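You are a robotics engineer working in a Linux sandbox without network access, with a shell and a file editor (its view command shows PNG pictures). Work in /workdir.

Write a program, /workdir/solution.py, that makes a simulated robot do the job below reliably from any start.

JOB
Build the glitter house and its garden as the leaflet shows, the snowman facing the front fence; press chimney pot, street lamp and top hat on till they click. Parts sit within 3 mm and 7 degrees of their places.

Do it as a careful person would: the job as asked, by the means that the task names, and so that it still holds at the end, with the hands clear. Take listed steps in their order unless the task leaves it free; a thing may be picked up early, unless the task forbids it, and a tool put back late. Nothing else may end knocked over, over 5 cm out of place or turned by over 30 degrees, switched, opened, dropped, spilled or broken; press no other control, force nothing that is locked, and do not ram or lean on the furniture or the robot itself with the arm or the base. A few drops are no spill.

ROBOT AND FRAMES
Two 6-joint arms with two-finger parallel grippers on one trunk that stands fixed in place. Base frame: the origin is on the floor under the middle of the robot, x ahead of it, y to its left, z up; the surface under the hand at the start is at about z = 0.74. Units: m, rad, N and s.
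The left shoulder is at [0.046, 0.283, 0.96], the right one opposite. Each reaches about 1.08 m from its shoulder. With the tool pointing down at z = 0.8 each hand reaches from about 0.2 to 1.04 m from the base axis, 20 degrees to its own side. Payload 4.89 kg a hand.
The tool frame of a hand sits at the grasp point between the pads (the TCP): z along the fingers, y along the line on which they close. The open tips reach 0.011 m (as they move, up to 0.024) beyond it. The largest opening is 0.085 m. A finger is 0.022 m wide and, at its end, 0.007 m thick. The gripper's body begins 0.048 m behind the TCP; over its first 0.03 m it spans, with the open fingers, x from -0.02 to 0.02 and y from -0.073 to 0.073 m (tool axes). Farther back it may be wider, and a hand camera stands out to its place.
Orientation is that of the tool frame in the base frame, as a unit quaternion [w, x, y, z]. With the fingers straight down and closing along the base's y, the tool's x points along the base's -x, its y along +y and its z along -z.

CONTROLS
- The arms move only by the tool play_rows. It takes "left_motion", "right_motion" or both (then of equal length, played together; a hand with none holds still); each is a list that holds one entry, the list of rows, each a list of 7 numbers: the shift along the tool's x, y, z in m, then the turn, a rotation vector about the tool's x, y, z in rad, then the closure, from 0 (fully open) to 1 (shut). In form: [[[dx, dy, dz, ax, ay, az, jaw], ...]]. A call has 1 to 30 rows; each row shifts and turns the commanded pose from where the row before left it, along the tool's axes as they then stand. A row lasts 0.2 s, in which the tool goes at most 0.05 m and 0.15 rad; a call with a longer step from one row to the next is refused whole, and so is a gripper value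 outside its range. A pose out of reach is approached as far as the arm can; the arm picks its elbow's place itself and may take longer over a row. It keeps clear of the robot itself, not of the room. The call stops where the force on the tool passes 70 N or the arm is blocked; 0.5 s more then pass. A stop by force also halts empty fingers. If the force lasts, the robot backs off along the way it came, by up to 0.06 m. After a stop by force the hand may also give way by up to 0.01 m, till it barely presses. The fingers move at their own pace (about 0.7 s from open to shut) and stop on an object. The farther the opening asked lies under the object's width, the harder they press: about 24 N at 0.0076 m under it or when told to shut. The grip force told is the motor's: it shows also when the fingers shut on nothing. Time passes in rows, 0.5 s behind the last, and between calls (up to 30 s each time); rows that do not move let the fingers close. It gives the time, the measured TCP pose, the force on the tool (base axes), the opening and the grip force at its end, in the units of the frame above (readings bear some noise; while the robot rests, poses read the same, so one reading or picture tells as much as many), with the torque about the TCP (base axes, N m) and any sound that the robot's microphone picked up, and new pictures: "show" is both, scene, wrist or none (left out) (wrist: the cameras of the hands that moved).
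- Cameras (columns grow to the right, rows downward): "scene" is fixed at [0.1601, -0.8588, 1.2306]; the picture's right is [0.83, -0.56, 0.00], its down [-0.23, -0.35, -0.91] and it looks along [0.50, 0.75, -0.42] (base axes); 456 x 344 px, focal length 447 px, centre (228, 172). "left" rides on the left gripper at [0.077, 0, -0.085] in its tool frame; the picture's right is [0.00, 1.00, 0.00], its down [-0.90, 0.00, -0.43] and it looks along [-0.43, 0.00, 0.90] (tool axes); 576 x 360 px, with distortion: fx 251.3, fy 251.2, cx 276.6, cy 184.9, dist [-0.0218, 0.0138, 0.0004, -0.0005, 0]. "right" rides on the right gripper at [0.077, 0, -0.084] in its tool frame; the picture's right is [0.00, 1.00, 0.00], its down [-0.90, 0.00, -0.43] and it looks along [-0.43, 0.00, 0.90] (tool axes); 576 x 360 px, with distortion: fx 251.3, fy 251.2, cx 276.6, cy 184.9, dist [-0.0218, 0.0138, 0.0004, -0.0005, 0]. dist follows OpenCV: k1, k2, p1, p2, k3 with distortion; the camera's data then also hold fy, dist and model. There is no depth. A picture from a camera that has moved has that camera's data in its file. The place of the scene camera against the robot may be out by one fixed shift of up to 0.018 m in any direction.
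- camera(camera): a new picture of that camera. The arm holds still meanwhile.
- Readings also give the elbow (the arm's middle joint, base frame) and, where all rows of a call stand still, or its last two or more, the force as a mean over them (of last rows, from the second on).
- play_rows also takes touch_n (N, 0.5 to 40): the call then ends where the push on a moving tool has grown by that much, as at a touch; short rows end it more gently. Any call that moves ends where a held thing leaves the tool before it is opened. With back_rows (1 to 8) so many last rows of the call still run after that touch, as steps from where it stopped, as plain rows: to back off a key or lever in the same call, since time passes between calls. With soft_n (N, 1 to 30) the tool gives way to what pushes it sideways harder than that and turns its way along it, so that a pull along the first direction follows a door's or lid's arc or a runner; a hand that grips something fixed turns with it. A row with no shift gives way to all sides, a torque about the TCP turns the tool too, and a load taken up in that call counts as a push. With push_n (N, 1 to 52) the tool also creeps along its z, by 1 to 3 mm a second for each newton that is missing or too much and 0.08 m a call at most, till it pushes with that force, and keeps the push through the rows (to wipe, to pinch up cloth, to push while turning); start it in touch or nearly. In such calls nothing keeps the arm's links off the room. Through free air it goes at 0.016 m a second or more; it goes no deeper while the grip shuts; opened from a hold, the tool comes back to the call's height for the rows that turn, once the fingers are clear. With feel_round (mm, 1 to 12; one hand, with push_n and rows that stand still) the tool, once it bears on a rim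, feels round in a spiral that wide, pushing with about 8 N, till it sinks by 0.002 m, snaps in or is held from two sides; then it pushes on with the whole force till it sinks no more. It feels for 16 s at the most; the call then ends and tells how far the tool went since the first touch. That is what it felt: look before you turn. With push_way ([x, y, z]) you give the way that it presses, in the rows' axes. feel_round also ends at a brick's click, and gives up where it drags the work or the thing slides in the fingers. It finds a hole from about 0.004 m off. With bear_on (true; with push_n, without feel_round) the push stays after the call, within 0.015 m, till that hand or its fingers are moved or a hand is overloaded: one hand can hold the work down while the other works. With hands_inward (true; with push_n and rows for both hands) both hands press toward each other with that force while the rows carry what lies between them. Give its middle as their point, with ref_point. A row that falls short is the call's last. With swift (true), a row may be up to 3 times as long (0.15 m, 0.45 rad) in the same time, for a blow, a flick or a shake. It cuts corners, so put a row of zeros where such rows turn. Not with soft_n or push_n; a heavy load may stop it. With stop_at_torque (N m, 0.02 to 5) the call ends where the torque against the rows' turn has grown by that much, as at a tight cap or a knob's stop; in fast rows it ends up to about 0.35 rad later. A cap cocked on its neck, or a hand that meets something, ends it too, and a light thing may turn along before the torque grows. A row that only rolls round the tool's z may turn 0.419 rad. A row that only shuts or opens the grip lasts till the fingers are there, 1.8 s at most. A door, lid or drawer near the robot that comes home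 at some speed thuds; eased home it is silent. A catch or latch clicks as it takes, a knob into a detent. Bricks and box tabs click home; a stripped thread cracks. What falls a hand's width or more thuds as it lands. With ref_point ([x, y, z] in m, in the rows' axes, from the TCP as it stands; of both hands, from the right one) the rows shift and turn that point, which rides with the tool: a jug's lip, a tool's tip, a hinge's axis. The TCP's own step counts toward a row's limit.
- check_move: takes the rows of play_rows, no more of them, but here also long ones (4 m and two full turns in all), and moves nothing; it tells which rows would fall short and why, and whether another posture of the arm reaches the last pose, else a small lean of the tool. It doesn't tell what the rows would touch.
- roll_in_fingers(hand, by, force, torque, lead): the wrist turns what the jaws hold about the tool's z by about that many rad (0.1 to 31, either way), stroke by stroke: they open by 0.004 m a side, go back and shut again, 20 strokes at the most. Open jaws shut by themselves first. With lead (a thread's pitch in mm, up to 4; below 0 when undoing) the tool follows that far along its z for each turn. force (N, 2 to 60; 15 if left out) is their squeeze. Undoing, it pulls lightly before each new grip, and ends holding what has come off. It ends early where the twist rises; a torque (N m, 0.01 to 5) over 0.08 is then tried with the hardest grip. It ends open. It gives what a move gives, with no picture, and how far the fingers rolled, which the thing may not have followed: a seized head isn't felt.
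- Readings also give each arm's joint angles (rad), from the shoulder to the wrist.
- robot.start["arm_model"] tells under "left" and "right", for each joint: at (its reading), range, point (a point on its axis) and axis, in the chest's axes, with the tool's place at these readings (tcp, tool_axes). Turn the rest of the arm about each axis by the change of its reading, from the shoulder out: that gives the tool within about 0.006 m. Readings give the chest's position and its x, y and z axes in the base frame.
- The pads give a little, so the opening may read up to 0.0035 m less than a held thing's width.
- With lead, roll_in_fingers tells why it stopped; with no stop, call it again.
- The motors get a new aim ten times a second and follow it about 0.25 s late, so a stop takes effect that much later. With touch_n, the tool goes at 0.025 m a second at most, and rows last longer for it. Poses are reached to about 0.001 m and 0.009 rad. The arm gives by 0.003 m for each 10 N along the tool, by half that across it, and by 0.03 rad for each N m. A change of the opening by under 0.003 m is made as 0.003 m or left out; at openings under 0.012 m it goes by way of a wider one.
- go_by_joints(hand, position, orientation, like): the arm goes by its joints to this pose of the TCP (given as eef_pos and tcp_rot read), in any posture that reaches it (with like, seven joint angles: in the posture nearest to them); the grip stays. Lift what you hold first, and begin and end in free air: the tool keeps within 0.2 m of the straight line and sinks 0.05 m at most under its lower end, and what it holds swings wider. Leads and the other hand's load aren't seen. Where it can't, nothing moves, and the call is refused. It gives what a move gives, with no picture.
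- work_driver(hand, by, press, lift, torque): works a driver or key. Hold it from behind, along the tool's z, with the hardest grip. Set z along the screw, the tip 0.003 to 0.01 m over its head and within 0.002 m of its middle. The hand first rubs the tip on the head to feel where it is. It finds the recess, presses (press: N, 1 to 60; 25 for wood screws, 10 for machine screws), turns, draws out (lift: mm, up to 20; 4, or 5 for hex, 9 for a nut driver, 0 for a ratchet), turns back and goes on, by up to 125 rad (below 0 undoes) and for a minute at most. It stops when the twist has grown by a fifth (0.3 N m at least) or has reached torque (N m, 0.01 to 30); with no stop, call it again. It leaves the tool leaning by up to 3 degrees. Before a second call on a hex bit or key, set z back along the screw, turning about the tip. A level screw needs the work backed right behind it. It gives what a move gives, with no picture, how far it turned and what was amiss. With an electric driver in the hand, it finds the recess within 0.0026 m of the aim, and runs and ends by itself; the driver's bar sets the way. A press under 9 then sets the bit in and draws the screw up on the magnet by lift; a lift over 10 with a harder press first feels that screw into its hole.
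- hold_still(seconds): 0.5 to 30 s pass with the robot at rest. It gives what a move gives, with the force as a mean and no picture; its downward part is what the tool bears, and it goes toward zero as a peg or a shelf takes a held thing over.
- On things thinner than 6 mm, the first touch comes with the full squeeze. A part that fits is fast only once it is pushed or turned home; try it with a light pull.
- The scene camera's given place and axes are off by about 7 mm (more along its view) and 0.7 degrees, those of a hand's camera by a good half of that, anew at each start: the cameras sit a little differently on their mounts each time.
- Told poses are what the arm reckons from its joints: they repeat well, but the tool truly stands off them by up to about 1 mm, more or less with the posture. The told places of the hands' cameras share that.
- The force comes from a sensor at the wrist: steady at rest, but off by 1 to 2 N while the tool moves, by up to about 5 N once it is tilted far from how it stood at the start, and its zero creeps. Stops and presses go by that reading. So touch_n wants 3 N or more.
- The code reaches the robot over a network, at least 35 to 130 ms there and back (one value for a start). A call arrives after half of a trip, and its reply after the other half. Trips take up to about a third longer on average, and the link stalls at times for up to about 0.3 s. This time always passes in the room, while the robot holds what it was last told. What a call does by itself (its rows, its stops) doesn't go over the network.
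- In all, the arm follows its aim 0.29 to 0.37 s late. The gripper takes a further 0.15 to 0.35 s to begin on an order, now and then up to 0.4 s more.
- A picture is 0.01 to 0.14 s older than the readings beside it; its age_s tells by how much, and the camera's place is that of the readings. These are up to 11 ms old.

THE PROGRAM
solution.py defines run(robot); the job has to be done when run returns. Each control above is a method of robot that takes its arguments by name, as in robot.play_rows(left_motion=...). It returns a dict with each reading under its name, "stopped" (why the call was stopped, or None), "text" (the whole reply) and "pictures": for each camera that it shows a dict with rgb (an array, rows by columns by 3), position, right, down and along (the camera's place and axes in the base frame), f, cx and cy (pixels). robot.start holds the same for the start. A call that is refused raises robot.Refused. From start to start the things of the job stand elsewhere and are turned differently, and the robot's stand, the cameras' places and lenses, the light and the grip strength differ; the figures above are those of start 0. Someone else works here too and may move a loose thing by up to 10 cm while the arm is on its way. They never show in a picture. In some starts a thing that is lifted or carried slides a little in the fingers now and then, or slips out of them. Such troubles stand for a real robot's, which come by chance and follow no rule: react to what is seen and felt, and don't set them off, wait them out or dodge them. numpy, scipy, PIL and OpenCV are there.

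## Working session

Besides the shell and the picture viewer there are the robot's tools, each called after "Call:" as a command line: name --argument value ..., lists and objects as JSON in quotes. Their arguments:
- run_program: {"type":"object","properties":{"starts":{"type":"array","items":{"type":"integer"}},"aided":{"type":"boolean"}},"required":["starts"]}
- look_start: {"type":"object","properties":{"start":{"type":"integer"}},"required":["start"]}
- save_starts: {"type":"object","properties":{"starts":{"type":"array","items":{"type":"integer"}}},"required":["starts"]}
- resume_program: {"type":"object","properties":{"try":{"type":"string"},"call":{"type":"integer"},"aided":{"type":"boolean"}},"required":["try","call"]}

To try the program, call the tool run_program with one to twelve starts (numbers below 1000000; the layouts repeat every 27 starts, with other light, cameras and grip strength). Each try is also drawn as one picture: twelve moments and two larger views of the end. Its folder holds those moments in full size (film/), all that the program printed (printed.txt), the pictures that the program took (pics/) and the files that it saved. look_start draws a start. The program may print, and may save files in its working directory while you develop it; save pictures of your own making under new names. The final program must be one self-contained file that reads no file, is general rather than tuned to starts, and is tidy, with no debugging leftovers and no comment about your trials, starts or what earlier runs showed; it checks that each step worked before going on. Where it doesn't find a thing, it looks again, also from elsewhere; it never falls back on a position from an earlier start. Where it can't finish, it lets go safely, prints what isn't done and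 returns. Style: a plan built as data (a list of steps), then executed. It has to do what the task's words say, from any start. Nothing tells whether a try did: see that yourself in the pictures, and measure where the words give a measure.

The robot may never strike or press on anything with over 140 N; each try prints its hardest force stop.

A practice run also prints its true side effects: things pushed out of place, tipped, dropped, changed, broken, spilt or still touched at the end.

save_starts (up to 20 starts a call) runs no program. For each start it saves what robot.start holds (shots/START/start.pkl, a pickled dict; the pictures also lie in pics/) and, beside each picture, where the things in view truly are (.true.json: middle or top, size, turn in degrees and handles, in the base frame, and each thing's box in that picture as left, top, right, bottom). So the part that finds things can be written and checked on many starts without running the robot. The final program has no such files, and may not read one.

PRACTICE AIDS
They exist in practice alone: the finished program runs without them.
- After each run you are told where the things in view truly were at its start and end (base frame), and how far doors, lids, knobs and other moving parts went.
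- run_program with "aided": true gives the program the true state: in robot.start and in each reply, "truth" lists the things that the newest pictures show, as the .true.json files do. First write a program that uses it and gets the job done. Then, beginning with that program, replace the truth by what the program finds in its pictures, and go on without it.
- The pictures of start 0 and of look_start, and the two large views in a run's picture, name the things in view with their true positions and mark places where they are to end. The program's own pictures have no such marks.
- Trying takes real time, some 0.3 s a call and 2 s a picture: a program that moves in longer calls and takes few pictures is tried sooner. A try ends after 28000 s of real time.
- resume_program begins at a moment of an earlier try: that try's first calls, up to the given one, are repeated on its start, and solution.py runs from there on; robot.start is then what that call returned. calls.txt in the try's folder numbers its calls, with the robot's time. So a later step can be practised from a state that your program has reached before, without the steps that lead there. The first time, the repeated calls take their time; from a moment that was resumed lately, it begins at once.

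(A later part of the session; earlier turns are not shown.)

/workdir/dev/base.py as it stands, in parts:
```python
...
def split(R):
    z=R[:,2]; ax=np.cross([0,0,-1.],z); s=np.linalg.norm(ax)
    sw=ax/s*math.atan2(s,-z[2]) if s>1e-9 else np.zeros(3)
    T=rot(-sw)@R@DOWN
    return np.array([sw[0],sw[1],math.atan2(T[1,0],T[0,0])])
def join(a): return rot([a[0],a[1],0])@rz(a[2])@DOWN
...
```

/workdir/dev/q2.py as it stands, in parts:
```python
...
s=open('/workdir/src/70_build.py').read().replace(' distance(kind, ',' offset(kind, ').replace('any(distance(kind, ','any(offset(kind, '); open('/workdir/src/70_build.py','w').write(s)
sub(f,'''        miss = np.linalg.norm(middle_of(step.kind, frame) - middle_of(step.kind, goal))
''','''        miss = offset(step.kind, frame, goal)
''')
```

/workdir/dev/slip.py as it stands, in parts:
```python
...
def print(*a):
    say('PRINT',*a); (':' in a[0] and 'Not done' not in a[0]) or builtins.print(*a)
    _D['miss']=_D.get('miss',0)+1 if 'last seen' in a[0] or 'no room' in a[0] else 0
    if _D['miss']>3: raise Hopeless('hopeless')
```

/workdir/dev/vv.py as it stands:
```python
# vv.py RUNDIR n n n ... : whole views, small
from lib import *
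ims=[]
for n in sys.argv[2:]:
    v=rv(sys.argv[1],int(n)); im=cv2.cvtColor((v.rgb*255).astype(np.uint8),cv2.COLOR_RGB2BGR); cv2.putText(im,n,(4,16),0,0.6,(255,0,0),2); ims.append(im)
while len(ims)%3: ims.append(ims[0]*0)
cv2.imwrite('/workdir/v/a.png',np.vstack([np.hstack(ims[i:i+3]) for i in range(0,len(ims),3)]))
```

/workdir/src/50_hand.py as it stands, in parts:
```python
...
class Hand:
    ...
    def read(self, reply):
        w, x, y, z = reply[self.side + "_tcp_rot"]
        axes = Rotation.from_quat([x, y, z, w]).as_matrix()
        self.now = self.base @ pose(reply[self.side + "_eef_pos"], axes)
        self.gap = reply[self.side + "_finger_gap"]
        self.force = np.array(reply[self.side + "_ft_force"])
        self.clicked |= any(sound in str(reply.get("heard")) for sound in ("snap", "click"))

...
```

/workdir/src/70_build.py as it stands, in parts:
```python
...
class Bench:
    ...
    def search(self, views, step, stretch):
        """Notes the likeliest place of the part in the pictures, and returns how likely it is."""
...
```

View /workdir/v/a.png

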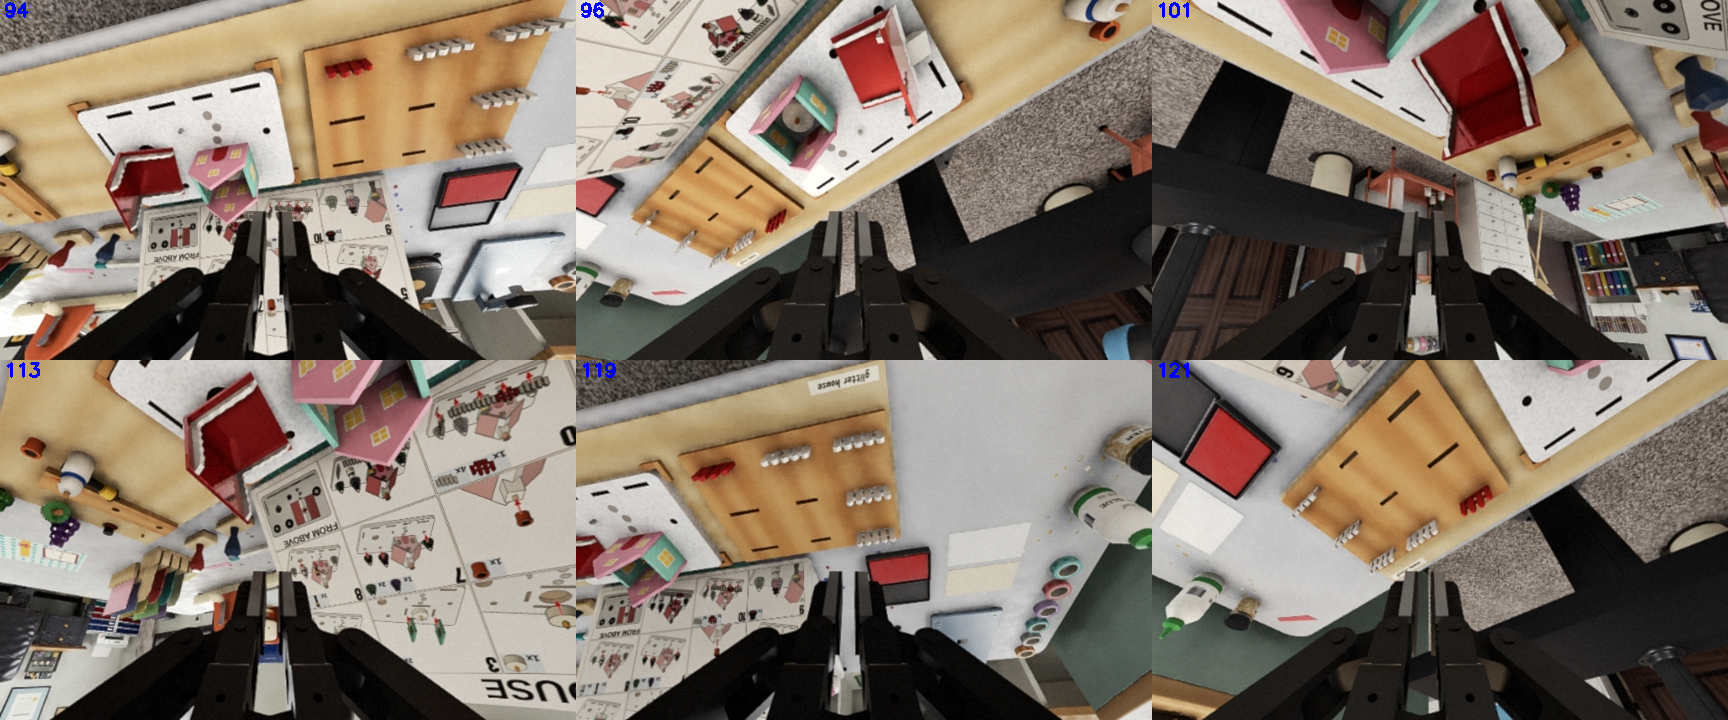

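```bash
cd /workdir; cat src/10_kit.py; sed -n 1,200p src/05_solid.py | head -90
```

```text
# ---------------------------------------------------------------------------- the kit (mm)

TABLE_HEIGHT = 0.74
PLATE_SPAN = ((-77, 93), (-140, 120))
TABLE, BOARD, RACK = -22, -13, -4

# The plate's slots (x, y, length along x, length along y) and holes (x, y, diameter).
OPENINGS = (
    (-28, -127, 36.5, 5.5), (-64, -83, 5.5, 36.5), (-64, -24, 5.5, 36.5), (-64, 30, 5.5, 26.5),
    (-64, 84, 5.5, 36.5), (40, -4.5, 30.5, 5.5), (40, 64.5, 30.5, 5.5), (10, 30, 5.5, 44.5),
    (70, 30, 5.5, 44.5), (64, -110, 10.5), (64, -50, 10.5), (-4, 96, 10.5), (-4, -76, 26.9),
    (40, 30, 38.8))
LAMP_PEG = (-28, -14)

# The slots of the rack beside the plate, in which the flat parts come: x, y and length along y.
RACK_OPENINGS = ((-65, 202, 26.5), (5, 202, 44.5), (75, 202, 44.5), (-65, 295, 36.5), (5, 295, 30.5),
                 (75, 295, 30.5), (-65, 380, 36.5), (5, 380, 36.5), (75, 380, 36.5))

# Places along the racks' edges, and the way (degrees) that points outward there.
LEDGES = ((-30, 420, 90), (40, 420, 90), (-85, 250, 180), (-85, 338, 180), (-85, 202, 180),
          (-30, 160, -90), (40, 160, -90), (-30, -318, 90), (40, -318, 90), (-30, -362, -90))


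def fixed(*pieces):
    return [Body([piece], pose()) for piece in pieces]


# What things can rest on: table, board, the two racks and the plate.
FLOORS = fixed(
    box((-146, 500), (-1100, 700), (TABLE - 30, TABLE)),
    box((-132, 101), (-438, 428), (TABLE, BOARD)),
    box((-85, 95), (-362, -318), (BOARD, RACK)),
    box((-85, 95), (160, 420), (BOARD, RACK)),
    box(*PLATE_SPAN, (BOARD, 0)))
WOOD, PLATE = FLOORS[1], FLOORS[-1]

# What stands round the work: leaflet, ink pad, pegs, the plate's brackets, stamps and paper racks.
FURNITURE = fixed(
    Piece([(x, y, z) for y in (-162, 262) for x, z in ((110, TABLE), (285, 240), (300, TABLE))]),
    box((138, 285), (355, 465), (TABLE, -8)),
    lathed(None, (3, 0), (3, 8), at=LAMP_PEG, sides=8),
    lathed(None, (3, BOARD), (3, BOARD + 8), at=(75, -405), sides=8),
    *(box(xs, ys, (BOARD, RACK)) for xs in ((-83, -55), (72, 100))
      for ys in ((-146, -117), (97, 126))),
    *(piece for y in (-240, -340) for piece in (
        box((138, 180), (y - 35, y + 35), (TABLE, 2)),
        lathed(None, (9, 0), (18, 45), (10, 62), at=(159, y), sides=8))),
    Piece([(x, y, z) for x, y in ((127, -442), (123, -517), (238, -524), (242, -448))
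           for z in (TABLE, 17)]),
    box((126, 240), (-508, -455), (17, 96)),
    box((128, 250), (-900, -565), (TABLE, 105)))
LEAFLET, INK_PAD = FURNITURE[:2]
FIXTURES = FLOORS + FURNITURE

MOUTHS = fixed(
    *(box((x - 3.5, x + 3.5), (y - 23, y + 23), (RACK - 1, RACK)) for x, y, _ in RACK_OPENINGS),
    *(box((x - size[0] / 2, x + size[0] / 2), (y - size[-1] / 2, y + size[-1] / 2), (-1, 0))
      for x, y, *size in OPENINGS))


def tree(colour, radii):
    """Tiers of 12 mm on a trunk, under a tip of snow."""
    tiers = [lathed(colour, (r - 0.4, z), (r - 0.4, z + 9.5), (upper, z + 12))
             for z, r, upper in zip(itertools.count(8.8, 12), radii, radii[1:] + (6.5,))]
    top = 8.8 + 12 * len(radii)
    return [lathed("wood", (4, 0), (5, 1), (5, 8.8)), *tiers,
            lathed("white", (6.5, top), (0.5, top + 11))]


def panel(colour, tab, *outlines):
    """Flat pieces, 5 mm thick, over a tab."""
    tab_outline = [(y * s, z) for s in (-1, 1) for y, z in
                   ((tab / 2 - 1.5, 0), (tab / 2, 1.5), (tab / 2, 9))]
    return [slab((-2.5, 2.5), outline, colour) for outline in (tab_outline, *outlines)]


def pointed(y, half, bottom, shoulder, top):
    return [(y - half, bottom), (y + half, bottom), (y - half, shoulder), (y + half, shoulder),
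            (y, top)]


def rail(half, bottom, top):
    return [(y, z) for y in (-half, half) for z in (bottom, top)]


def roof_side(side):
    return [slab((-43, 43), [(side * y, z) for y, z in outline], colour) for colour, outline in (
        ("red", ((47.5, 0), (50, 2.2), (13.5, 38), (11.3, 35.8))),
        ("white", ((13.5, 38), (11.3, 35.8), (0, 47), (0, 51.3))))]


SHAPES = {
    "tea light": [lathed("cream", (17.5, 0), (19, 1.5), (19, 21.7)),
                  lathed("ivory", (19, 21.7), (19, 22)), lathed("ivory", (17.5, -0.1), (17.5, 1)),
                  lathed("amber", (2, 22), (3.7, 26.5), (3, 32), (0.4, 39), sides=10)],
    "side wall": panel("mint", 30, rail(27, 9, 58)),
    "door gable": [*panel("pink", 44, pointed(0, 37, 9, 60, 97)),
                   slab((-2.6, 2.6), rail(10, 9, 35) + rail(7.5, 39, 40) + rail(3, 42, 43), "crimson")],
    "back gable": panel("pink", 44, pointed(0, 37, 9, 60, 97)),
    "roof": [*roof_side(-1), *roof_side(1), box((-11, 11), (-11, 11), (42, 70.5), "white"),
             lathed("wood", (3, 70), (3, 76.5), (1.8, 78), sides=10)],
    "chimney pot": [lathed("clay", (7.5, 0), (7.5, 13.5)), lathed("clay", (8.3, 13.5), (8.3, 16)),
                    lathed("black", (4.7, 15), (4.7, 16.1)), lathed("umber", (3.6, -0.1), (3.6, 1))],
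    "tall tree": tree("purple", (18.5, 15.5, 12, 9)),
    "small tree": tree("green", (16.5, 13, 9)),
    "snowman": [lathed("white", (12, 0), (13, 1), (13, 29), (11, 32)),
                lathed("blue", (11.8, 32), (11.8, 36)),
                lathed("white", (10.7, 36), (10.7, 48), (7.5, 51)),
                lathed("wood", (3, 51), (3, 57.5), (1.8, 59), sides=10),
                Piece([(-19, 0, 42), (-9, -2, 42), (-9, 2, 42), (-9, 0, 40), (-9, 0, 44)], "clay")],
    "street lamp": [lathed("black", (8, 0), (8, 12)), lathed("black", (6, 12), (6, 47)),
                    lathed("yellow", (6, 47), (8.5, 50), (8.5, 64)),
                    lathed("black", (9.5, 64), (9.5, 65), (2, 70)),
                    lathed("black", (1.8, 70), (1.8, 74), sides=8)],
    "top hat": [lathed("black", (12, 0), (12, 1.5)), lathed("red", (8.3, 1.5), (8.3, 5.3)),
                lathed("black", (8, 5.3), (8, 16))],
    "gate": panel("red", 26, rail(23, 9, 13), rail(23, 24, 28),
                  *(pointed(y, 4, 9, top - 4, top)
                    for y, top in ((-19, 41), (-6.3, 46), (6.3, 46), (19, 41)))),
    "fence": panel("pale", 36, rail(28, 9, 13), rail(28, 24, 28),
                   *(pointed(y, 4, 9, 34.3, 38.5) for y in (-24, -12, 0, 12, 24))),
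}

# The snowman's buttons and eyes.
COALS = np.array([(-13.1, 0, 14), (-13.1, 0, 19), (-13.1, 0, 24),
                  (-9.9, -4.4, 45.3), (-9.9, 4.4, 45.3)]) * MM

# key, radius: the colour that gives a part away, and the size of that patch; tilts: how the part
# rests on a level top (upright, lying, upside down); turns: how many ways round it looks and fits
# the same (0 for a round part); squeeze: how far under its width the jaws are told to close.
Kind = namedtuple("Kind", "key radius tilts turns squeeze")
KINDS = {
    "roof": Kind("red", 35, (0, 90), 2, 10),
    "tall tree": Kind("purple", 16, (0, 106), 0, 7),
    "small tree": Kind("green", 14, (0, 108), 0, 7),
    "snowman": Kind("blue", 10, (0, 90), 1, 7),
    "street lamp": Kind("yellow", 8, (0, 89), 0, 12),
    "tea light": Kind("ivory", 18, (0, 90, 139), 0, 3.6),
    "chimney pot": Kind("clay", 8, (0, 90, 180), 0, 11),
    "top hat": Kind("black", 9, (0, 105, 180), 0, 11),
    "door gable": Kind("pink", 30, (0, 90), 2, 7),
    "back gable": Kind("pink", 30, (0, 90), 2, 7),
    "side wall": Kind("mint", 24, (0, 90), 2, 7),
    "gate": Kind("red", 18, (0, 90), 2, 7),
    "fence": Kind("pale", 18, (0, 90), 2, 7),
}

# Where the pads may grip, best first: the width there, the ways (degrees) in which the jaws may
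# stand, and the half breadth, bottom and top of the patch that they touch. By its ends, a round
# part is gripped along its axis.
FACES, EDGES, ENDS = (90, 270), (0, 180), (90, -90)
HOLDS = {
    "roof": [(22, (90,), 10, 53, 70), (22, (0,), 10, 53, 70)],
    "tall tree": [(37, (0,), 0, 10, 20)],
    "small tree": [(33, (0,), 0, 10, 20)],
    "snowman": [(26, range(0, 360, 20), 0, 2, 29)],
    "street lamp": [(12, (0,), 0, 13, 46), (16, (0,), 0, 0, 12), (74, ENDS, 2, -2, 2)],
    "tea light": [(38, (0,), 0, 2, 21)],
    "chimney pot": [(15, (0,), 0, 0, 16), (16, ENDS, 4, -4, 4)],
    "top hat": [(16, (0,), 0, 2, 16), (16, ENDS, 4, -4, 4)],
    "door gable": [(5, FACES, 18, 40, 78), (74, EDGES, 2, 12, 58)],
    "back gable": [(5, FACES, 18, 40, 78), (74, EDGES, 2, 12, 58)],
    "side wall": [(5, FACES, 26, 25, 58), (54, EDGES, 2, 12, 58)],
    "gate": [(5, FACES, 22, 12, 38), (46, EDGES, 2, 10, 36)],
    "fence": [(5, FACES, 27, 12, 35), (56, EDGES, 2, 10, 35)],
}

PANELS = [kind for kind, holds in HOLDS.items() if holds[0][1] is FACES]
CORNERS = {kind: np.vstack([piece.corners for piece in pieces]) for kind, pieces in SHAPES.items()}
MIDDLES = {kind: UP * corners[:, 2].max() / 2 for kind, corners in CORNERS.items()}


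@functools.lru_cache(None)
def part_skin(kind):
    return np.vstack([piece.skin(5 * MM) for piece in SHAPES[kind]])


def middle_of(kind, frame):
    return carry(frame, MIDDLES[kind])


def displacement(kind, a, b):
    """How far apart the part's middle lies in two poses."""
    return np.linalg.norm(middle_of(kind, a) - middle_of(kind, b))


def tilt_of(frame):
    return angle_between(frame[:3, 2], UP)


def lowest(kind, frame):
    return carry(frame, CORNERS[kind])[:, 2].min()


def laid(kind, spot, axes):
    """The pose in which the part rests on a spot with these axes."""
    frame = pose(spot - axes @ MIDDLES[kind], axes)
    return raised(frame, spot[2] - lowest(kind, frame))


def rack_slots(kind):
    """The poses in which a flat part can stand in the rack; none for other parts."""
    tab = np.ptp(SHAPES[kind][0].corners[:, 1])
    return [pose(np.array([x, y, BOARD]) * MM) for x, y, length in RACK_OPENINGS
            if kind in PANELS and length * MM > tab]


def racked(kind, frame):
    return any(displacement(kind, slot, frame) < 5 * MM for slot in rack_slots(kind))


def ledge_poses(kind):
    """A flat part lying on a rack with its top end over the edge, where fingers get a deep hold."""
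    borne = min(1.3 * MIDDLES[kind][2], 47 * MM)
    return [pose(np.array([x, y, RACK + 2.5]) * MM, yawed(way * DEG) @ pitched(90 * DEG))
            @ pose(-UP * borne) for x, y, way in LEDGES]


def equivalents(kind, frame):
    """The poses in which the part looks and fits the same as in this one."""
    count = 1 if "gable" in kind and tilt_of(frame) < 20 * DEG else KINDS[kind].turns or 24
    if not KINDS[kind].turns and 20 * DEG < tilt_of(frame) < 160 * DEG:
        frame = frame @ pose(axes=yawed(math.atan2(frame[2, 1], frame[2, 0])))
    return np.array([frame @ pose(axes=yawed(2 * math.pi * i / count)) for i in range(count)])


# ---------------------------------------------------------------------------- solids

class Piece:
    """A convex solid of one colour, made from corners given in millimetres."""

    def __init__(self, corners, colour=None):
        corners = np.asarray(corners, float) * MM
        hull = ConvexHull(corners)
        self.corners, self.colour = corners[hull.vertices], colour
        self.planes = hull.equations[np.unique(hull.equations.round(6), axis=0, return_index=True)[1]]
        self.faces = corners[hull.simplices]

    def distance(self, points):
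        """About how far the points lie outside; negative inside."""
        return (points @ self.planes[:, :3].T + self.planes[:, 3]).max(1)

    def hit(self, origin, rays):
        """How many ray lengths away each ray enters the piece; infinite for a miss."""
        height = self.planes[:, :3] @ origin + self.planes[:, 3]
        slope = rays @ self.planes[:, :3].T
        slope[slope == 0] = 1e-12
        at = -height / slope
        enter = np.where(slope < 0, at, 0).max(1)
        leave = np.where(slope > 0, at, np.inf).min(1)
        return np.where(enter < leave, enter, np.inf)

    def skin(self, spacing):
        """Points all over the surface."""
        points = [self.corners]
        for a, b, c in self.faces:
            count = math.ceil(2 * max(map(np.linalg.norm, (b - a, c - a, c - b))) / spacing)
            i, j = np.triu_indices(count + 1)
            points.append(a + np.outer(i / count, b - a) + np.outer(1 - j / count, c - a))
        points = np.vstack(points[1:])
        thinned = np.unique(np.round(points / spacing), axis=0, return_index=True)[1]
        return np.vstack([self.corners, points[thinned]])


def box(xs, ys, zs, colour=None):
    return Piece([(x, y, z) for x in xs for y in ys for z in zs], colour)


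def slab(xs, outline, colour=None):
    """An outline in y and z, drawn out along x."""
    return Piece([(x, y, z) for x in xs for y, z in outline], colour)


def lathed(colour, *profile, at=(0, 0), sides=20):
    """A round piece from its (radius, height) pairs."""
    angles = np.linspace(0, 2 * math.pi, sides, endpoint=False)
    return Piece([(at[0] + r * math.cos(a), at[1] + r * math.sin(a), z)
                  for r, z in profile for a in angles], colour)


def first_hits(pieces, frame, origin, rays):
    """For each ray the index of the piece that it meets first (or -1), and how far away."""
    local = inverse(frame)
    origin, rays = carry(local, origin), rays @ local[:3, :3].T
    depths = np.array([piece.hit(origin, rays) for piece in pieces])
    nearest = depths.min(0)
    return np.where(np.isfinite(nearest), depths.argmin(0), -1), nearest


class Body:
    """Pieces at a pose."""

    def __init__(self, pieces, frame):
        self.pieces, self.frame = pieces, frame
        corners = carry(frame, np.vstack([piece.corners for piece in pieces]))
        self.low, self.high = corners.min(0), corners.max(0)


def clearance(points, bodies, limit):
    """The least distance from the points to any of the bodies, up to a limit."""
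    least, low, high = limit, points.min(0), points.max(0)
    for body in bodies:
        if np.all(low < body.high + least) and np.all(high > body.low - least):
            near = points[points[:, 2] < body.high[2] + least]
            near = near[np.all((near > body.low - least) & (near < body.high + least), 1)]
            if len(near):
                local = carry(inverse(body.frame), near)
                least = min(least, *(piece.distance(local).min() for piece in body.pieces))
        if least <= 0:
            break
    return least
```

```bash
cd /workdir/dev; cat > w1.py <<'EOF'
import re,glob
for f in sorted(glob.glob('/workdir/runs/0[34]*/log.txt')):
    step=None; seq=[]; L=open(f).read().split('\n')
    def flush():
        global seq
        n=sum(s[0] in 'tf' for s in seq)
        if step in('top hat','street lamp','chimney pot') and (n>1 or any(s[0]=='f' for s in seq)) and peg: print(f.split('/')[-2],step,' '.join(seq)[:260])
        seq=[]
    peg=False
    for l in L:
        m=re.search(r'== STEP (.*)',l)
        if m: flush(); step=m.group(1); continue
        if ' move ' in l:
            flush(); t=re.search(r'to \[(.*?)\] t(\d+)',l); v=[float(x) for x in t.group(1).split()]; peg=t.group(2)=='0' and v[2]>-1 and abs(v[1])<100
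        if 'picked' in l: seq=[]
        if 'TWO' in l: seq.append('2')
        m=re.search(r'  (touch|free|push \d+) \[(.*?)\]',l)
        if m:
            v=[float(x) for x in m.group(2).split()]; seq.append('%s(%.1f,%.1f|%.1f)'%(m.group(1)[0],*v) if m.group(1)[0]!='p' else 'p%.1f'%v[2])
        if 'heard snap' in l: seq.append('SNAP')
    flush()
EOF
./py w1.py > /tmp/w1.txt; wc -l /tmp/w1.txt; cut -c1-230 /tmp/w1.txt | head -70; grep -h "== STEP top hat" ../runs/0[34]*/log.txt | wc -l
```

```text
55 /tmp/w1.txt
030_start29 top hat t(-0.4,0.7|4.4) t(-1.1,-1.4|9.9) t(0.2,0.5|4.6) p3.8 p3.2 SNAP p2.2
030_start31 street lamp t(-0.1,-0.2|7.0) t(-0.6,-1.6|8.1) t(-1.4,0.0|1.5) SNAP p0.0
030_start31 top hat t(0.5,0.1|9.0) t(-0.4,-1.8|8.9) t(-1.6,-0.1|9.0) t(-0.6,1.6|9.1) t(0.7,2.0|9.0) t(1.2,-0.2|8.9) t(0.5,-1.8|8.8) t(-2.6,-1.5|9.0) t(-3.2,1.4|9.1) t(-0.0,2.9|8.9) t(2.4,1.4|8.7) t(2.6,-1.2|8.7) t(-0.4,-3.0|8.8) t
030_start32 street lamp t(1.6,-0.5|8.4) t(-0.1,-1.1|8.3) t(-1.6,-0.3|8.0) t(-0.6,1.5|7.9) t(0.4,1.6|8.2) t(1.5,-0.0|8.2) t(-0.4,-1.4|8.3) t(-3.0,-1.3|7.7) t(-3.4,1.3|7.7) t(0.2,3.2|8.2) t(2.5,2.0|8.3) t(2.8,-1.9|8.3) t(-0.2,-2.9|8
030_start32 street lamp t(-0.1,-0.1|6.2) t(-1.0,-1.7|7.9) t(-1.0,-0.1|1.1) p0.7 SNAP p-0.5
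030_start33 street lamp t(0.4,-0.1|7.0) t(-0.5,-2.4|7.1) t(-1.5,-0.2|0.2) p-0.5 SNAP p-1.3
030_start34 chimney pot t(0.5,-0.3|9.0) t(-0.3,-1.4|3.2) p2.8 SNAP p2.0
030_start35 chimney pot t(-0.3,0.4|4.1) t(-1.7,-0.6|4.3) t(-2.8,0.3|4.3) t(-1.6,1.4|4.4) t(0.0,2.2|9.5) t(-1.1,0.6|4.1) p3.1 p2.7 SNAP p1.4
030_start36 street lamp t(0.2,0.1|8.5) t(-0.7,-2.0|8.0) t(-2.3,0.1|7.8) t(-1.3,1.8|7.9) t(0.6,1.2|8.1) t(1.2,0.0|8.1) t(0.4,-1.7|8.1) t(-3.4,-1.3|7.5) t(-3.0,2.1|7.6) t(-0.3,2.9|8.0) t(1.9,1.3|7.9) t(2.1,-1.2|8.0) t(-0.8,-3.0|8.0)
031_start1013 chimney pot t(0.6,-0.3|8.6) t(-1.1,-0.1|8.8) t(2.0,0.6|8.7) t(-0.5,-1.3|8.8) t(-1.1,1.5|8.6) t(1.4,0.8|8.6) t(1.6,-1.5|8.7) t(-2.1,-1.1|8.8) t(-2.3,1.4|8.8) t(2.8,1.0|8.6) t(2.9,-1.6|8.7) t(-3.0,0.3|8.8) t(3.0,0.1|8.
031_start1013 street lamp t(0.3,0.6|6.9) t(-1.0,0.4|6.1) t(1.8,-0.0|7.9) t(-0.3,-1.0|6.6) t(0.1,0.9|6.0) t(1.2,1.3|7.9) t(1.8,-1.2|7.8) t(-2.2,-1.5|7.9) t(-2.6,1.2|10.5) t(-0.1,2.0|10.5) t(2.5,1.3|10.3) t(3.2,-1.3|10.5) t(-2.8,0.3
031_start1013 street lamp t(-0.1,0.2|6.2) SNAP t(-0.2,0.4|-0.5)
031_start1014 street lamp t(0.0,-0.3|5.4) t(-0.5,-0.1|0.2) p-0.3 SNAP p-1.2
031_start1016 street lamp t(-0.4,-0.5|5.4) t(-1.2,-0.2|5.6) t(1.5,-0.1|7.4) SNAP t(-0.1,-0.6|-0.4)
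031_start1019 street lamp t(-0.1,-0.1|7.2) t(-1.4,-0.1|7.1) t(1.9,0.1|7.3) t(-0.2,-1.8|7.4) t(-0.2,1.8|7.2) t(1.1,1.7|7.2) t(1.1,-0.9|7.3) t(-2.2,-1.8|7.3) t(-1.9,1.3|7.1) t(3.1,2.0|5.5) t(2.6,-1.0|7.0) t(-3.0,-0.4|7.1) t(3.1,0.4|
031_start1019 street lamp t(0.2,-0.3|6.8) t(-1.1,-0.2|6.6) t(1.7,-0.1|6.7) t(-0.4,-0.9|6.4) t(-0.3,1.4|6.6) t(0.9,1.1|6.7) t(1.0,-1.7|6.5) t(-1.8,-1.3|6.7) t(-2.3,1.5|6.7) t(3.1,2.1|5.1) t(2.6,-1.9|6.4) t(-2.5,-0.4|6.4) t(3.4,0.5|
031_start1020 street lamp t(0.2,-0.3|5.2) t(-0.6,-0.2|0.4) p-0.2 SNAP p-1.1
031_start1021 street lamp t(0.1,0.1|7.3) t(-1.2,0.0|0.9) p0.4 SNAP p-0.7
031_start1021 top hat t(0.4,-0.4|11.6) t(-1.2,-0.4|11.8) t(1.7,-0.4|11.7) t(-1.0,-1.4|11.7) t(-0.4,1.7|11.9) t(1.1,1.1|11.9) t(0.7,-1.7|11.6) t(-2.5,-1.3|11.9) t(-2.5,2.0|11.7) t(2.9,1.7|11.6) t(3.1,-1.7|11.7) t(-3.2,-0.2|11.9) t(
031_start1022 street lamp t(-0.1,0.2|6.2) t(-2.1,0.9|7.1) t(1.3,-0.1|6.3) t(-0.6,-1.5|7.3) t(-0.4,1.9|7.2) t(0.8,1.3|6.5) t(0.8,-1.0|5.6) t(-2.6,-1.5|7.1) t(-3.6,1.1|7.3) t(1.7,1.8|7.1) t(1.6,-1.3|6.2) t(-3.6,-0.2|7.0) t(2.9,0.1|7
031_start1023 street lamp t(0.2,-0.5|7.2) t(-0.7,-0.1|7.1) t(1.8,0.1|7.1) t(-0.5,-1.8|7.1) t(-0.3,1.1|7.1) t(0.7,1.4|7.1) t(0.7,-0.9|7.1) t(-2.8,-1.6|6.9) t(-2.7,1.1|7.1) t(2.9,1.3|7.1) t(2.8,-1.2|7.2) t(-3.5,-0.0|7.1) t(3.5,0.5|7
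031_start1023 street lamp t(-0.1,-0.7|7.3) t(-1.2,-0.3|7.5) t(2.1,-0.2|7.4) t(-0.1,-1.9|7.2) t(-0.4,1.4|7.0) t(0.9,1.8|7.3) t(1.4,-1.6|7.1) t(-1.9,-1.2|7.1) t(-2.4,1.2|7.2) t(2.6,1.8|7.2) t(3.0,-1.5|7.2) t(-3.1,-0.0|7.5) t(3.6,0.2
031_start1023 street lamp t(-0.3,-0.4|7.3) t(-1.3,0.0|7.4) t(2.2,-0.0|7.2) t(-1.0,-1.9|7.2) t(-0.8,1.4|7.3) t(1.5,1.5|7.4) t(1.2,-1.7|7.5) t(-1.7,-1.6|7.2) t(-2.3,2.2|7.0) t(2.9,1.0|7.3) t(2.2,-0.8|7.2) t(-3.2,0.0|7.0) t(3.6,-0.2|
031_start1023 street lamp t(0.6,-0.4|6.2) t(-0.8,0.0|2.3) p0.2 SNAP p-0.7
031_start1023 top hat 2 t(0.7,0.8|7.9) t(3.4,0.1|3.1) p1.6 SNAP p0.8
032_start39 street lamp t(0.3,-0.3|6.1) t(-0.3,-0.4|1.1) SNAP p-0.4
032_start41 street lamp t(-0.4,0.4|5.2) t(-1.0,-0.1|0.4) p0.1 p-0.1 SNAP p-1.1
032_start44 street lamp t(0.5,0.0|6.2) SNAP t(-0.3,0.0|-0.6)
032_start48 street lamp t(0.5,0.1|7.1) SNAP t(-0.5,-0.0|-0.7)
037_start2016 chimney pot t(-0.1,-0.1|3.8) t(-1.5,0.1|3.4) SNAP p2.1
037_start2016 street lamp t(1.1,-0.0|8.1) t(-1.4,-0.3|1.3) p0.9 SNAP p-0.2
037_start2022 chimney pot t(-0.1,-0.6|3.5) t(-1.9,0.7|9.3) t(0.1,-0.2|3.7) SNAP p2.4
037_start2023 chimney pot t(0.3,-0.1|3.6) t(-1.7,-0.4|3.6) t(1.4,0.1|3.6) t(0.0,-1.7|9.5) t(0.4,0.1|3.6) p3.3 SNAP p2.1
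037_start2030 street lamp t(-0.3,-0.3|6.0) SNAP t(-0.5,0.2|-0.5)
037_start2037 street lamp t(-0.3,0.1|5.0) t(-1.2,-0.1|5.4) t(1.9,0.4|7.3) t(-0.6,-2.0|7.0) t(-0.3,1.1|5.9) t(1.0,1.6|7.1) t(1.3,-1.6|7.2) t(-2.7,-1.6|7.0) t(-2.0,1.6|7.2) t(2.6,1.3|7.2) t(2.8,-1.4|7.3) t(-3.2,0.4|7.4) t(3.8,-0.2|7
037_start2043 street lamp t(0.1,-0.5|7.8) t(-1.5,0.0|8.0) t(1.2,-0.6|7.7) t(-1.1,-1.6|8.1) t(-1.6,1.1|8.1) t(0.2,1.4|7.9) t(1.1,-1.2|7.8) t(-2.8,-2.1|7.9) t(-2.6,1.4|8.0) t(2.1,1.7|7.6) t(2.4,-1.4|7.7) t(-3.6,0.1|8.0) t(3.1,0.2|1.
037_start2050 chimney pot t(1.0,0.5|8.8) t(-0.6,0.1|8.7) t(2.2,-0.0|8.5) t(-0.1,-1.6|2.9) SNAP p1.7
043_start2044 chimney pot t(0.2,-0.4|3.5) t(-1.4,-0.2|3.5) t(2.0,-0.6|9.0) t(0.2,-0.2|3.5) SNAP p2.0
043_start2123 street lamp t(0.2,-0.1|6.2) t(-0.6,-0.1|0.6) p0.1 SNAP p-0.8
043_start2143 street lamp t(0.3,0.1|7.7) SNAP t(-0.8,0.0|-0.5)
043_start2149 chimney pot t(-0.2,0.2|8.7) t(-1.9,0.1|8.7) t(1.4,0.4|8.6) t(-0.6,-0.8|3.0) p2.8 p1.9 SNAP p-1.6
043_start2172 street lamp 2 t(0.4,0.1|6.3) t(-2.4,-0.1|8.4) t(-1.1,0.1|7.5) t(-4.5,0.0|8.5) t(1.7,0.0|8.5) t(-1.1,-0.3|1.8) p1.5 SNAP p0.5
044_start2057 chimney pot t(-0.3,0.2|8.9) t(-1.6,0.0|8.9) t(1.6,0.2|9.0) t(-1.1,-1.6|3.0) SNAP p2.2
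044_start51 chimney pot t(0.9,-0.1|9.6) t(-0.9,0.5|3.8) p3.5 SNAP p2.0
044_start51 street lamp 2 t(0.3,-0.3|6.1) t(1.5,-0.1|9.0) t(-1.6,-0.1|5.8) t(-0.3,0.1|9.3) t(1.9,-0.5|6.2) t(2.8,0.1|2.5) p1.8 p1.3 p1.1 t(0.4,0.5|4.6) SNAP p50.2
044_start51 top hat t(0.9,0.0|4.1) SNAP t(-0.8,0.3|3.5)
044_start55 chimney pot t(-0.5,-0.0|9.0) t(-1.9,0.2|8.8) t(1.8,-0.2|3.3) p2.7 SNAP p1.2
044_start57 chimney pot t(0.0,-0.0|3.8) t(-0.1,-2.3|9.5) t(0.3,-0.1|3.8) p3.3 SNAP p1.5
044_start59 street lamp 2 t(0.4,-0.5|7.7) t(-2.1,-0.1|6.4) t(-2.0,-0.0|1.0) SNAP p-0.3
044_start60 top hat t(0.8,0.5|8.6) t(-1.5,-0.1|2.6) p2.1 SNAP p1.3
047_start3003 street lamp t(0.5,-0.2|5.9) t(-1.3,0.4|6.0) t(2.0,0.2|5.9) t(-1.3,-1.5|-0.8) p-1.3 SNAP p-2.3
047_start3007 street lamp t(0.2,-0.1|7.5) t(-0.9,0.4|5.9) t(2.1,0.2|7.7) t(-0.5,-2.0|7.7) SNAP t(-0.2,1.2|-0.4)
047_start3017 chimney pot t(-0.4,-0.0|9.0) t(-1.5,0.4|9.1) t(2.0,0.2|9.0) t(-1.1,-1.6|3.4) p2.7 SNAP p1.8
047_start3017 street lamp t(0.5,0.0|6.8) SNAP t(-1.4,-0.4|-0.6)
047_start3017 top hat 2 t(0.5,0.5|8.2) t(4.9,-0.2|3.7) f(-1.7,0.5|-12.9) p-29.5 p-45.0 p-44.9
80
```

```bash
cd /workdir; for f in runs/0[1-4]*/log.txt; do grep -A12 "roof: the part left" $f | grep -m2 "close v.*roof" | sed "s|^|$(dirname $f | cut -d/ -f2) |" | cut -c1-120; done; echo; echo natural slips by part; for f in runs/0{30,32,37,43,44}_*/log.txt; do grep -h "PRINT.*the part left" $f | sed 's/.*PRINT //; s/:.*//'; done | sort | uniq -c | sort -rn; ls -d runs/0{30,32,37,43,44}_* | wc -l
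```

```text
028_start10 [320 739 937] close v84 roof 0.79 [  48.1 -222.7  -13. ] t0 y-174 err [ 0.3 -0.1 -0. ] tilt 0.0/0.0 yaw -0.1
028_start10 [342 783 988] close v88 roof 0.76 [40.3 29.2 40.8] t1 y0 err [ 0.4  0.3 -0.3] tilt 0.6/0.0 yaw -0.0
028_start17 [406 912 1225] close v100 roof 0.65 [  41.6 -196.3  -13. ] t0 y174 err [ 1.3  0.5 -0.2] tilt 0.0/0.0 yaw 0.9
028_start17 [428 950 1270] close v104 roof 0.66 [40.5 29.1 40.7] t1 y0 err [ 0.2  0.8 -0.5] tilt 1.3/0.0 yaw 0.1
028_start20 [418 1096 1448] close v115 roof 0.81 [  47.1 -231.7  -13. ] t0 y0 err [-0.6 -0.2  0.4] tilt 0.0/0.0 yaw -0.6
028_start20 [440 1138 1502] close v119 roof 0.77 [40.1 30.  39.7] t0 y-0 err [-0.2 -0.4 -0.9] tilt 0.2/0.0 yaw -0.2
028_start24 [353 824 1226] close v80 roof 0.76 [  43.  -156.3   -4.7] t10 y51 err [ 0.5 -0.   0.9] tilt 9.9/9.0 yaw 0.4
028_start24 [375 865 1283] close v84 roof 0.73 [40.5 30.2 40. ] t0 y0 err [ 0.3 -0.1 -0.7] tilt 0.2/0.0 yaw -0.1
028_start26 [296 678 917] close v75 roof 0.55 [  50.  -160.5   -4.3] t10 y-175 err [0.6 0.3 0.9] tilt 10.0/9.0 yaw 0.0
028_start26 [318 721 967] close v79 roof 0.76 [40.9 29.7 41. ] t1 y-0 err [ 0.6 -0.4 -0.2] tilt 0.5/0.0 yaw -0.2
029_start11 [496 1143 1592] close v105 roof 0.72 [ 41.3 -80.9   0.1] t0 y0 err [-0.4  0.7 -0.3] tilt 0.0/0.0 yaw -0.5
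029_start11 [518 1188 1643] close v109 roof 0.81 [39.4 29.6 40.5] t1 y-0 err [-0.5  0.7  0.1] tilt 0.7/0.0 yaw 0.0
029_start15 [455 1122 1469] close v120 roof 0.74 [  46.1 -187.8   -3.8] t11 y30 err [ 0.1 -0.3  1.9] tilt 10.8/9.0 yaw -
029_start15 [481 1174 1527] close v124 roof 0.75 [40.8 29.6 40.6] t1 y0 err [-0.3 -0.  -0. ] tilt 0.6/0.0 yaw 0.2
029_start18 [325 776 1144] close v72 roof 0.73 [  46.7 -231.   -13. ] t0 y1 err [0.5 0.5 0.3] tilt 0.0/0.0 yaw -0.4
029_start18 [363 842 1233] close v76 roof 0.69 [39.  29.3 40.9] t2 y0 err [ 0.2 -0.5  0.2] tilt 2.3/0.0 yaw -0.1
029_start23 [326 740 1130] close v68 roof 0.65 [  62.5 -239.2  -13. ] t0 y91 err [-1.3 -1.2 -0.5] tilt 0.0/0.0 yaw 0.3
029_start23 [360 798 1210] close v72 roof 0.81 [39.  29.6 40.6] t1 y0 err [-1.  -0.9 -0.9] tilt 0.7/0.0 yaw -0.0
029_start5 [350 836 1128] close v91 roof 0.67 [  46.2 -172.5   -4.1] t10 y40 err [-0.4  0.2  1.9] tilt 10.4/9.0 yaw 0.7
029_start5 [372 879 1184] close v95 roof 0.69 [39.7 29.8 39.7] t0 y-0 err [-0.4  0.1 -0.7] tilt 0.2/0.0 yaw -0.3
029_start9 [369 1026 1443] close v104 roof 0.75 [  47.4 -218.4  -13. ] t0 y-171 err [1.2 0.4 0.9] tilt 0.0/0.0 yaw 0.0
029_start9 [391 1071 1494] close v108 roof 0.76 [40.7 29.8 40. ] t1 y0 err [ 1.9  0.4 -0.1] tilt 1.2/0.0 yaw 0.0
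031_start1012 [360 942 1571] close v84 roof 0.73 [  45.6 -232.7  -13. ] t0 y180 err [-0.1  0.7  0.7] tilt 0.0/0.0 yaw 0.
031_start1012 [382 988 1644] close v88 roof 0.77 [40.  29.  40.7] t1 y0 err [-0.2  1.3  0.4] tilt 1.4/0.0 yaw 0.6
031_start1014 [619 1748 2591] close v185 roof 0.74 [39.8 33.1 43.8] t8 y179 err [-0.  0. -1.] tilt 7.7/7.0 yaw -0.8
031_start1014 [624 1763 2607] close v187 roof 0.68 [39.7 33.5 43.7] t8 y179 err [ 0.   0.2 -1.1] tilt 7.5/7.0 yaw -0.3
031_start1015 [268 657 1018] close v68 roof 0.69 [  75.2 -233.   -15.6] t7 y84 err [-0.3 -0.7  0.9] tilt 7.2/6.0 yaw 0.1
031_start1015 [290 701 1078] close v72 roof 0.73 [40.2 29.8 40.8] t0 y-0 err [-1.1  0.3 -0.5] tilt 0.2/0.0 yaw -0.3
031_start1016 [381 864 1312] close v91 roof 0.73 [38.8 29.4 40.7] t1 y-0 err [ 0.1  0.9 -0.4] tilt 0.8/0.0 yaw -0.4
031_start1020 [365 803 1233] close v91 roof NONE
031_start1020 [375 835 1271] close v95 roof 0.34 [43.9  5.  48.6] t97 y147 err [ 56.3  48.8 -15.1] tilt 96.5/31.0 yaw 22
031_start1022 [305 706 1085] close v70 roof 0.61 [  62.8 -239.1  -13. ] t0 y91 err [-0.2 -0.   0.5] tilt 0.0/0.0 yaw -0.
031_start1022 [327 750 1140] close v74 roof 0.79 [40.1 30.1 39.9] t1 y0 err [-0.5  0.8 -0.6] tilt 0.9/0.0 yaw 0.2
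032_start47 [314 765 998] close v90 roof 0.76 [  45.7 -205.7   -9.4] t3 y-163 -
032_start47 [352 834 1087] close v94 roof 0.69 [40.1 29.9 40. ] t0 y-0 -
047_start3007 [306 729 1068] close v82 roof 0.76 [  46.5 -232.9  -13. ] t0 y1 -
047_start3007 [328 771 1127] close v86 roof 0.67 [40.5 29.6 40.3] t0 y-0 -
047_start3013 [377 890 1228] close v103 roof 0.67 [  62.9 -155.9   -4.8] t18 y-69 -
047_start3013 [399 933 1279] close v107 roof 0.72 [39.8 29.9 40.3] t0 y-0 -
047_start3017 [568 1493 1938] close v164 roof 0.74 [  47.4 -232.6  -13. ] t0 y-179 -
047_start3017 [598 1552 2008] close v168 roof 0.71 [40.7 28.1 40.2] t3 y-0 -
047_start3019 [398 889 1286] close v101 roof NONE
047_start3019 [413 933 1328] close v107 roof NONE
047_start3023 [393 851 1199] close v100 roof 0.73 [ 35.5 -36.4  24.7] t31 y132 -
047_start3023 [398 864 1211] close v102 roof 0.71 [ 36.  -36.4  25. ] t31 y132 -

natural slips by part
      3 middle fence
      3 left wall
      3 left tree
      3 left fence
      2 tall tree
      2 street lamp
      2 gate
      2 back tree
      1 side fence
      1 roof
      1 right wall
      1 right fence
      1 chimney pot
60
```

```bash
cd /workdir/dev; ./py vv.py ../runs/047_start3009 125 126 127 128 129 130 131 132 133 134 135 136; sed -n 516,548p ../runs/047_start3009/calls.txt | tr '\n' ';'
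```

```text
516 1181.0 s play_rows;517 1183.3 s play_rows;518 1184.5 s play_rows;519 1185.8 s play_rows;520 1187.5 s play_rows;521 1192.4 s play_rows;522 1192.5 s camera;523 1198.2 s play_rows;524 1198.3 s camera;525 1203.7 s play_rows;526 1203.8 s camera;527 1205.5 s play_rows;528 1205.6 s camera;529 1210.9 s play_rows;530 1211.0 s camera;531 1217.0 s play_rows;532 1217.1 s camera;533 1223.8 s play_rows;534 1226.1 s play_rows;535 1226.2 s camera;536 1233.5 s play_rows;537 1233.6 s camera;538 1239.0 s play_rows;539 1239.1 s camera;540 1240.8 s play_rows;541 1240.9 s camera;542 1247.5 s play_rows;543 1247.6 s camera;544 1254.4 s play_rows;545 1256.1 s play_rows;546 1256.2 s camera;547 1261.3 s play_rows;548 1261.4 s camera;
```

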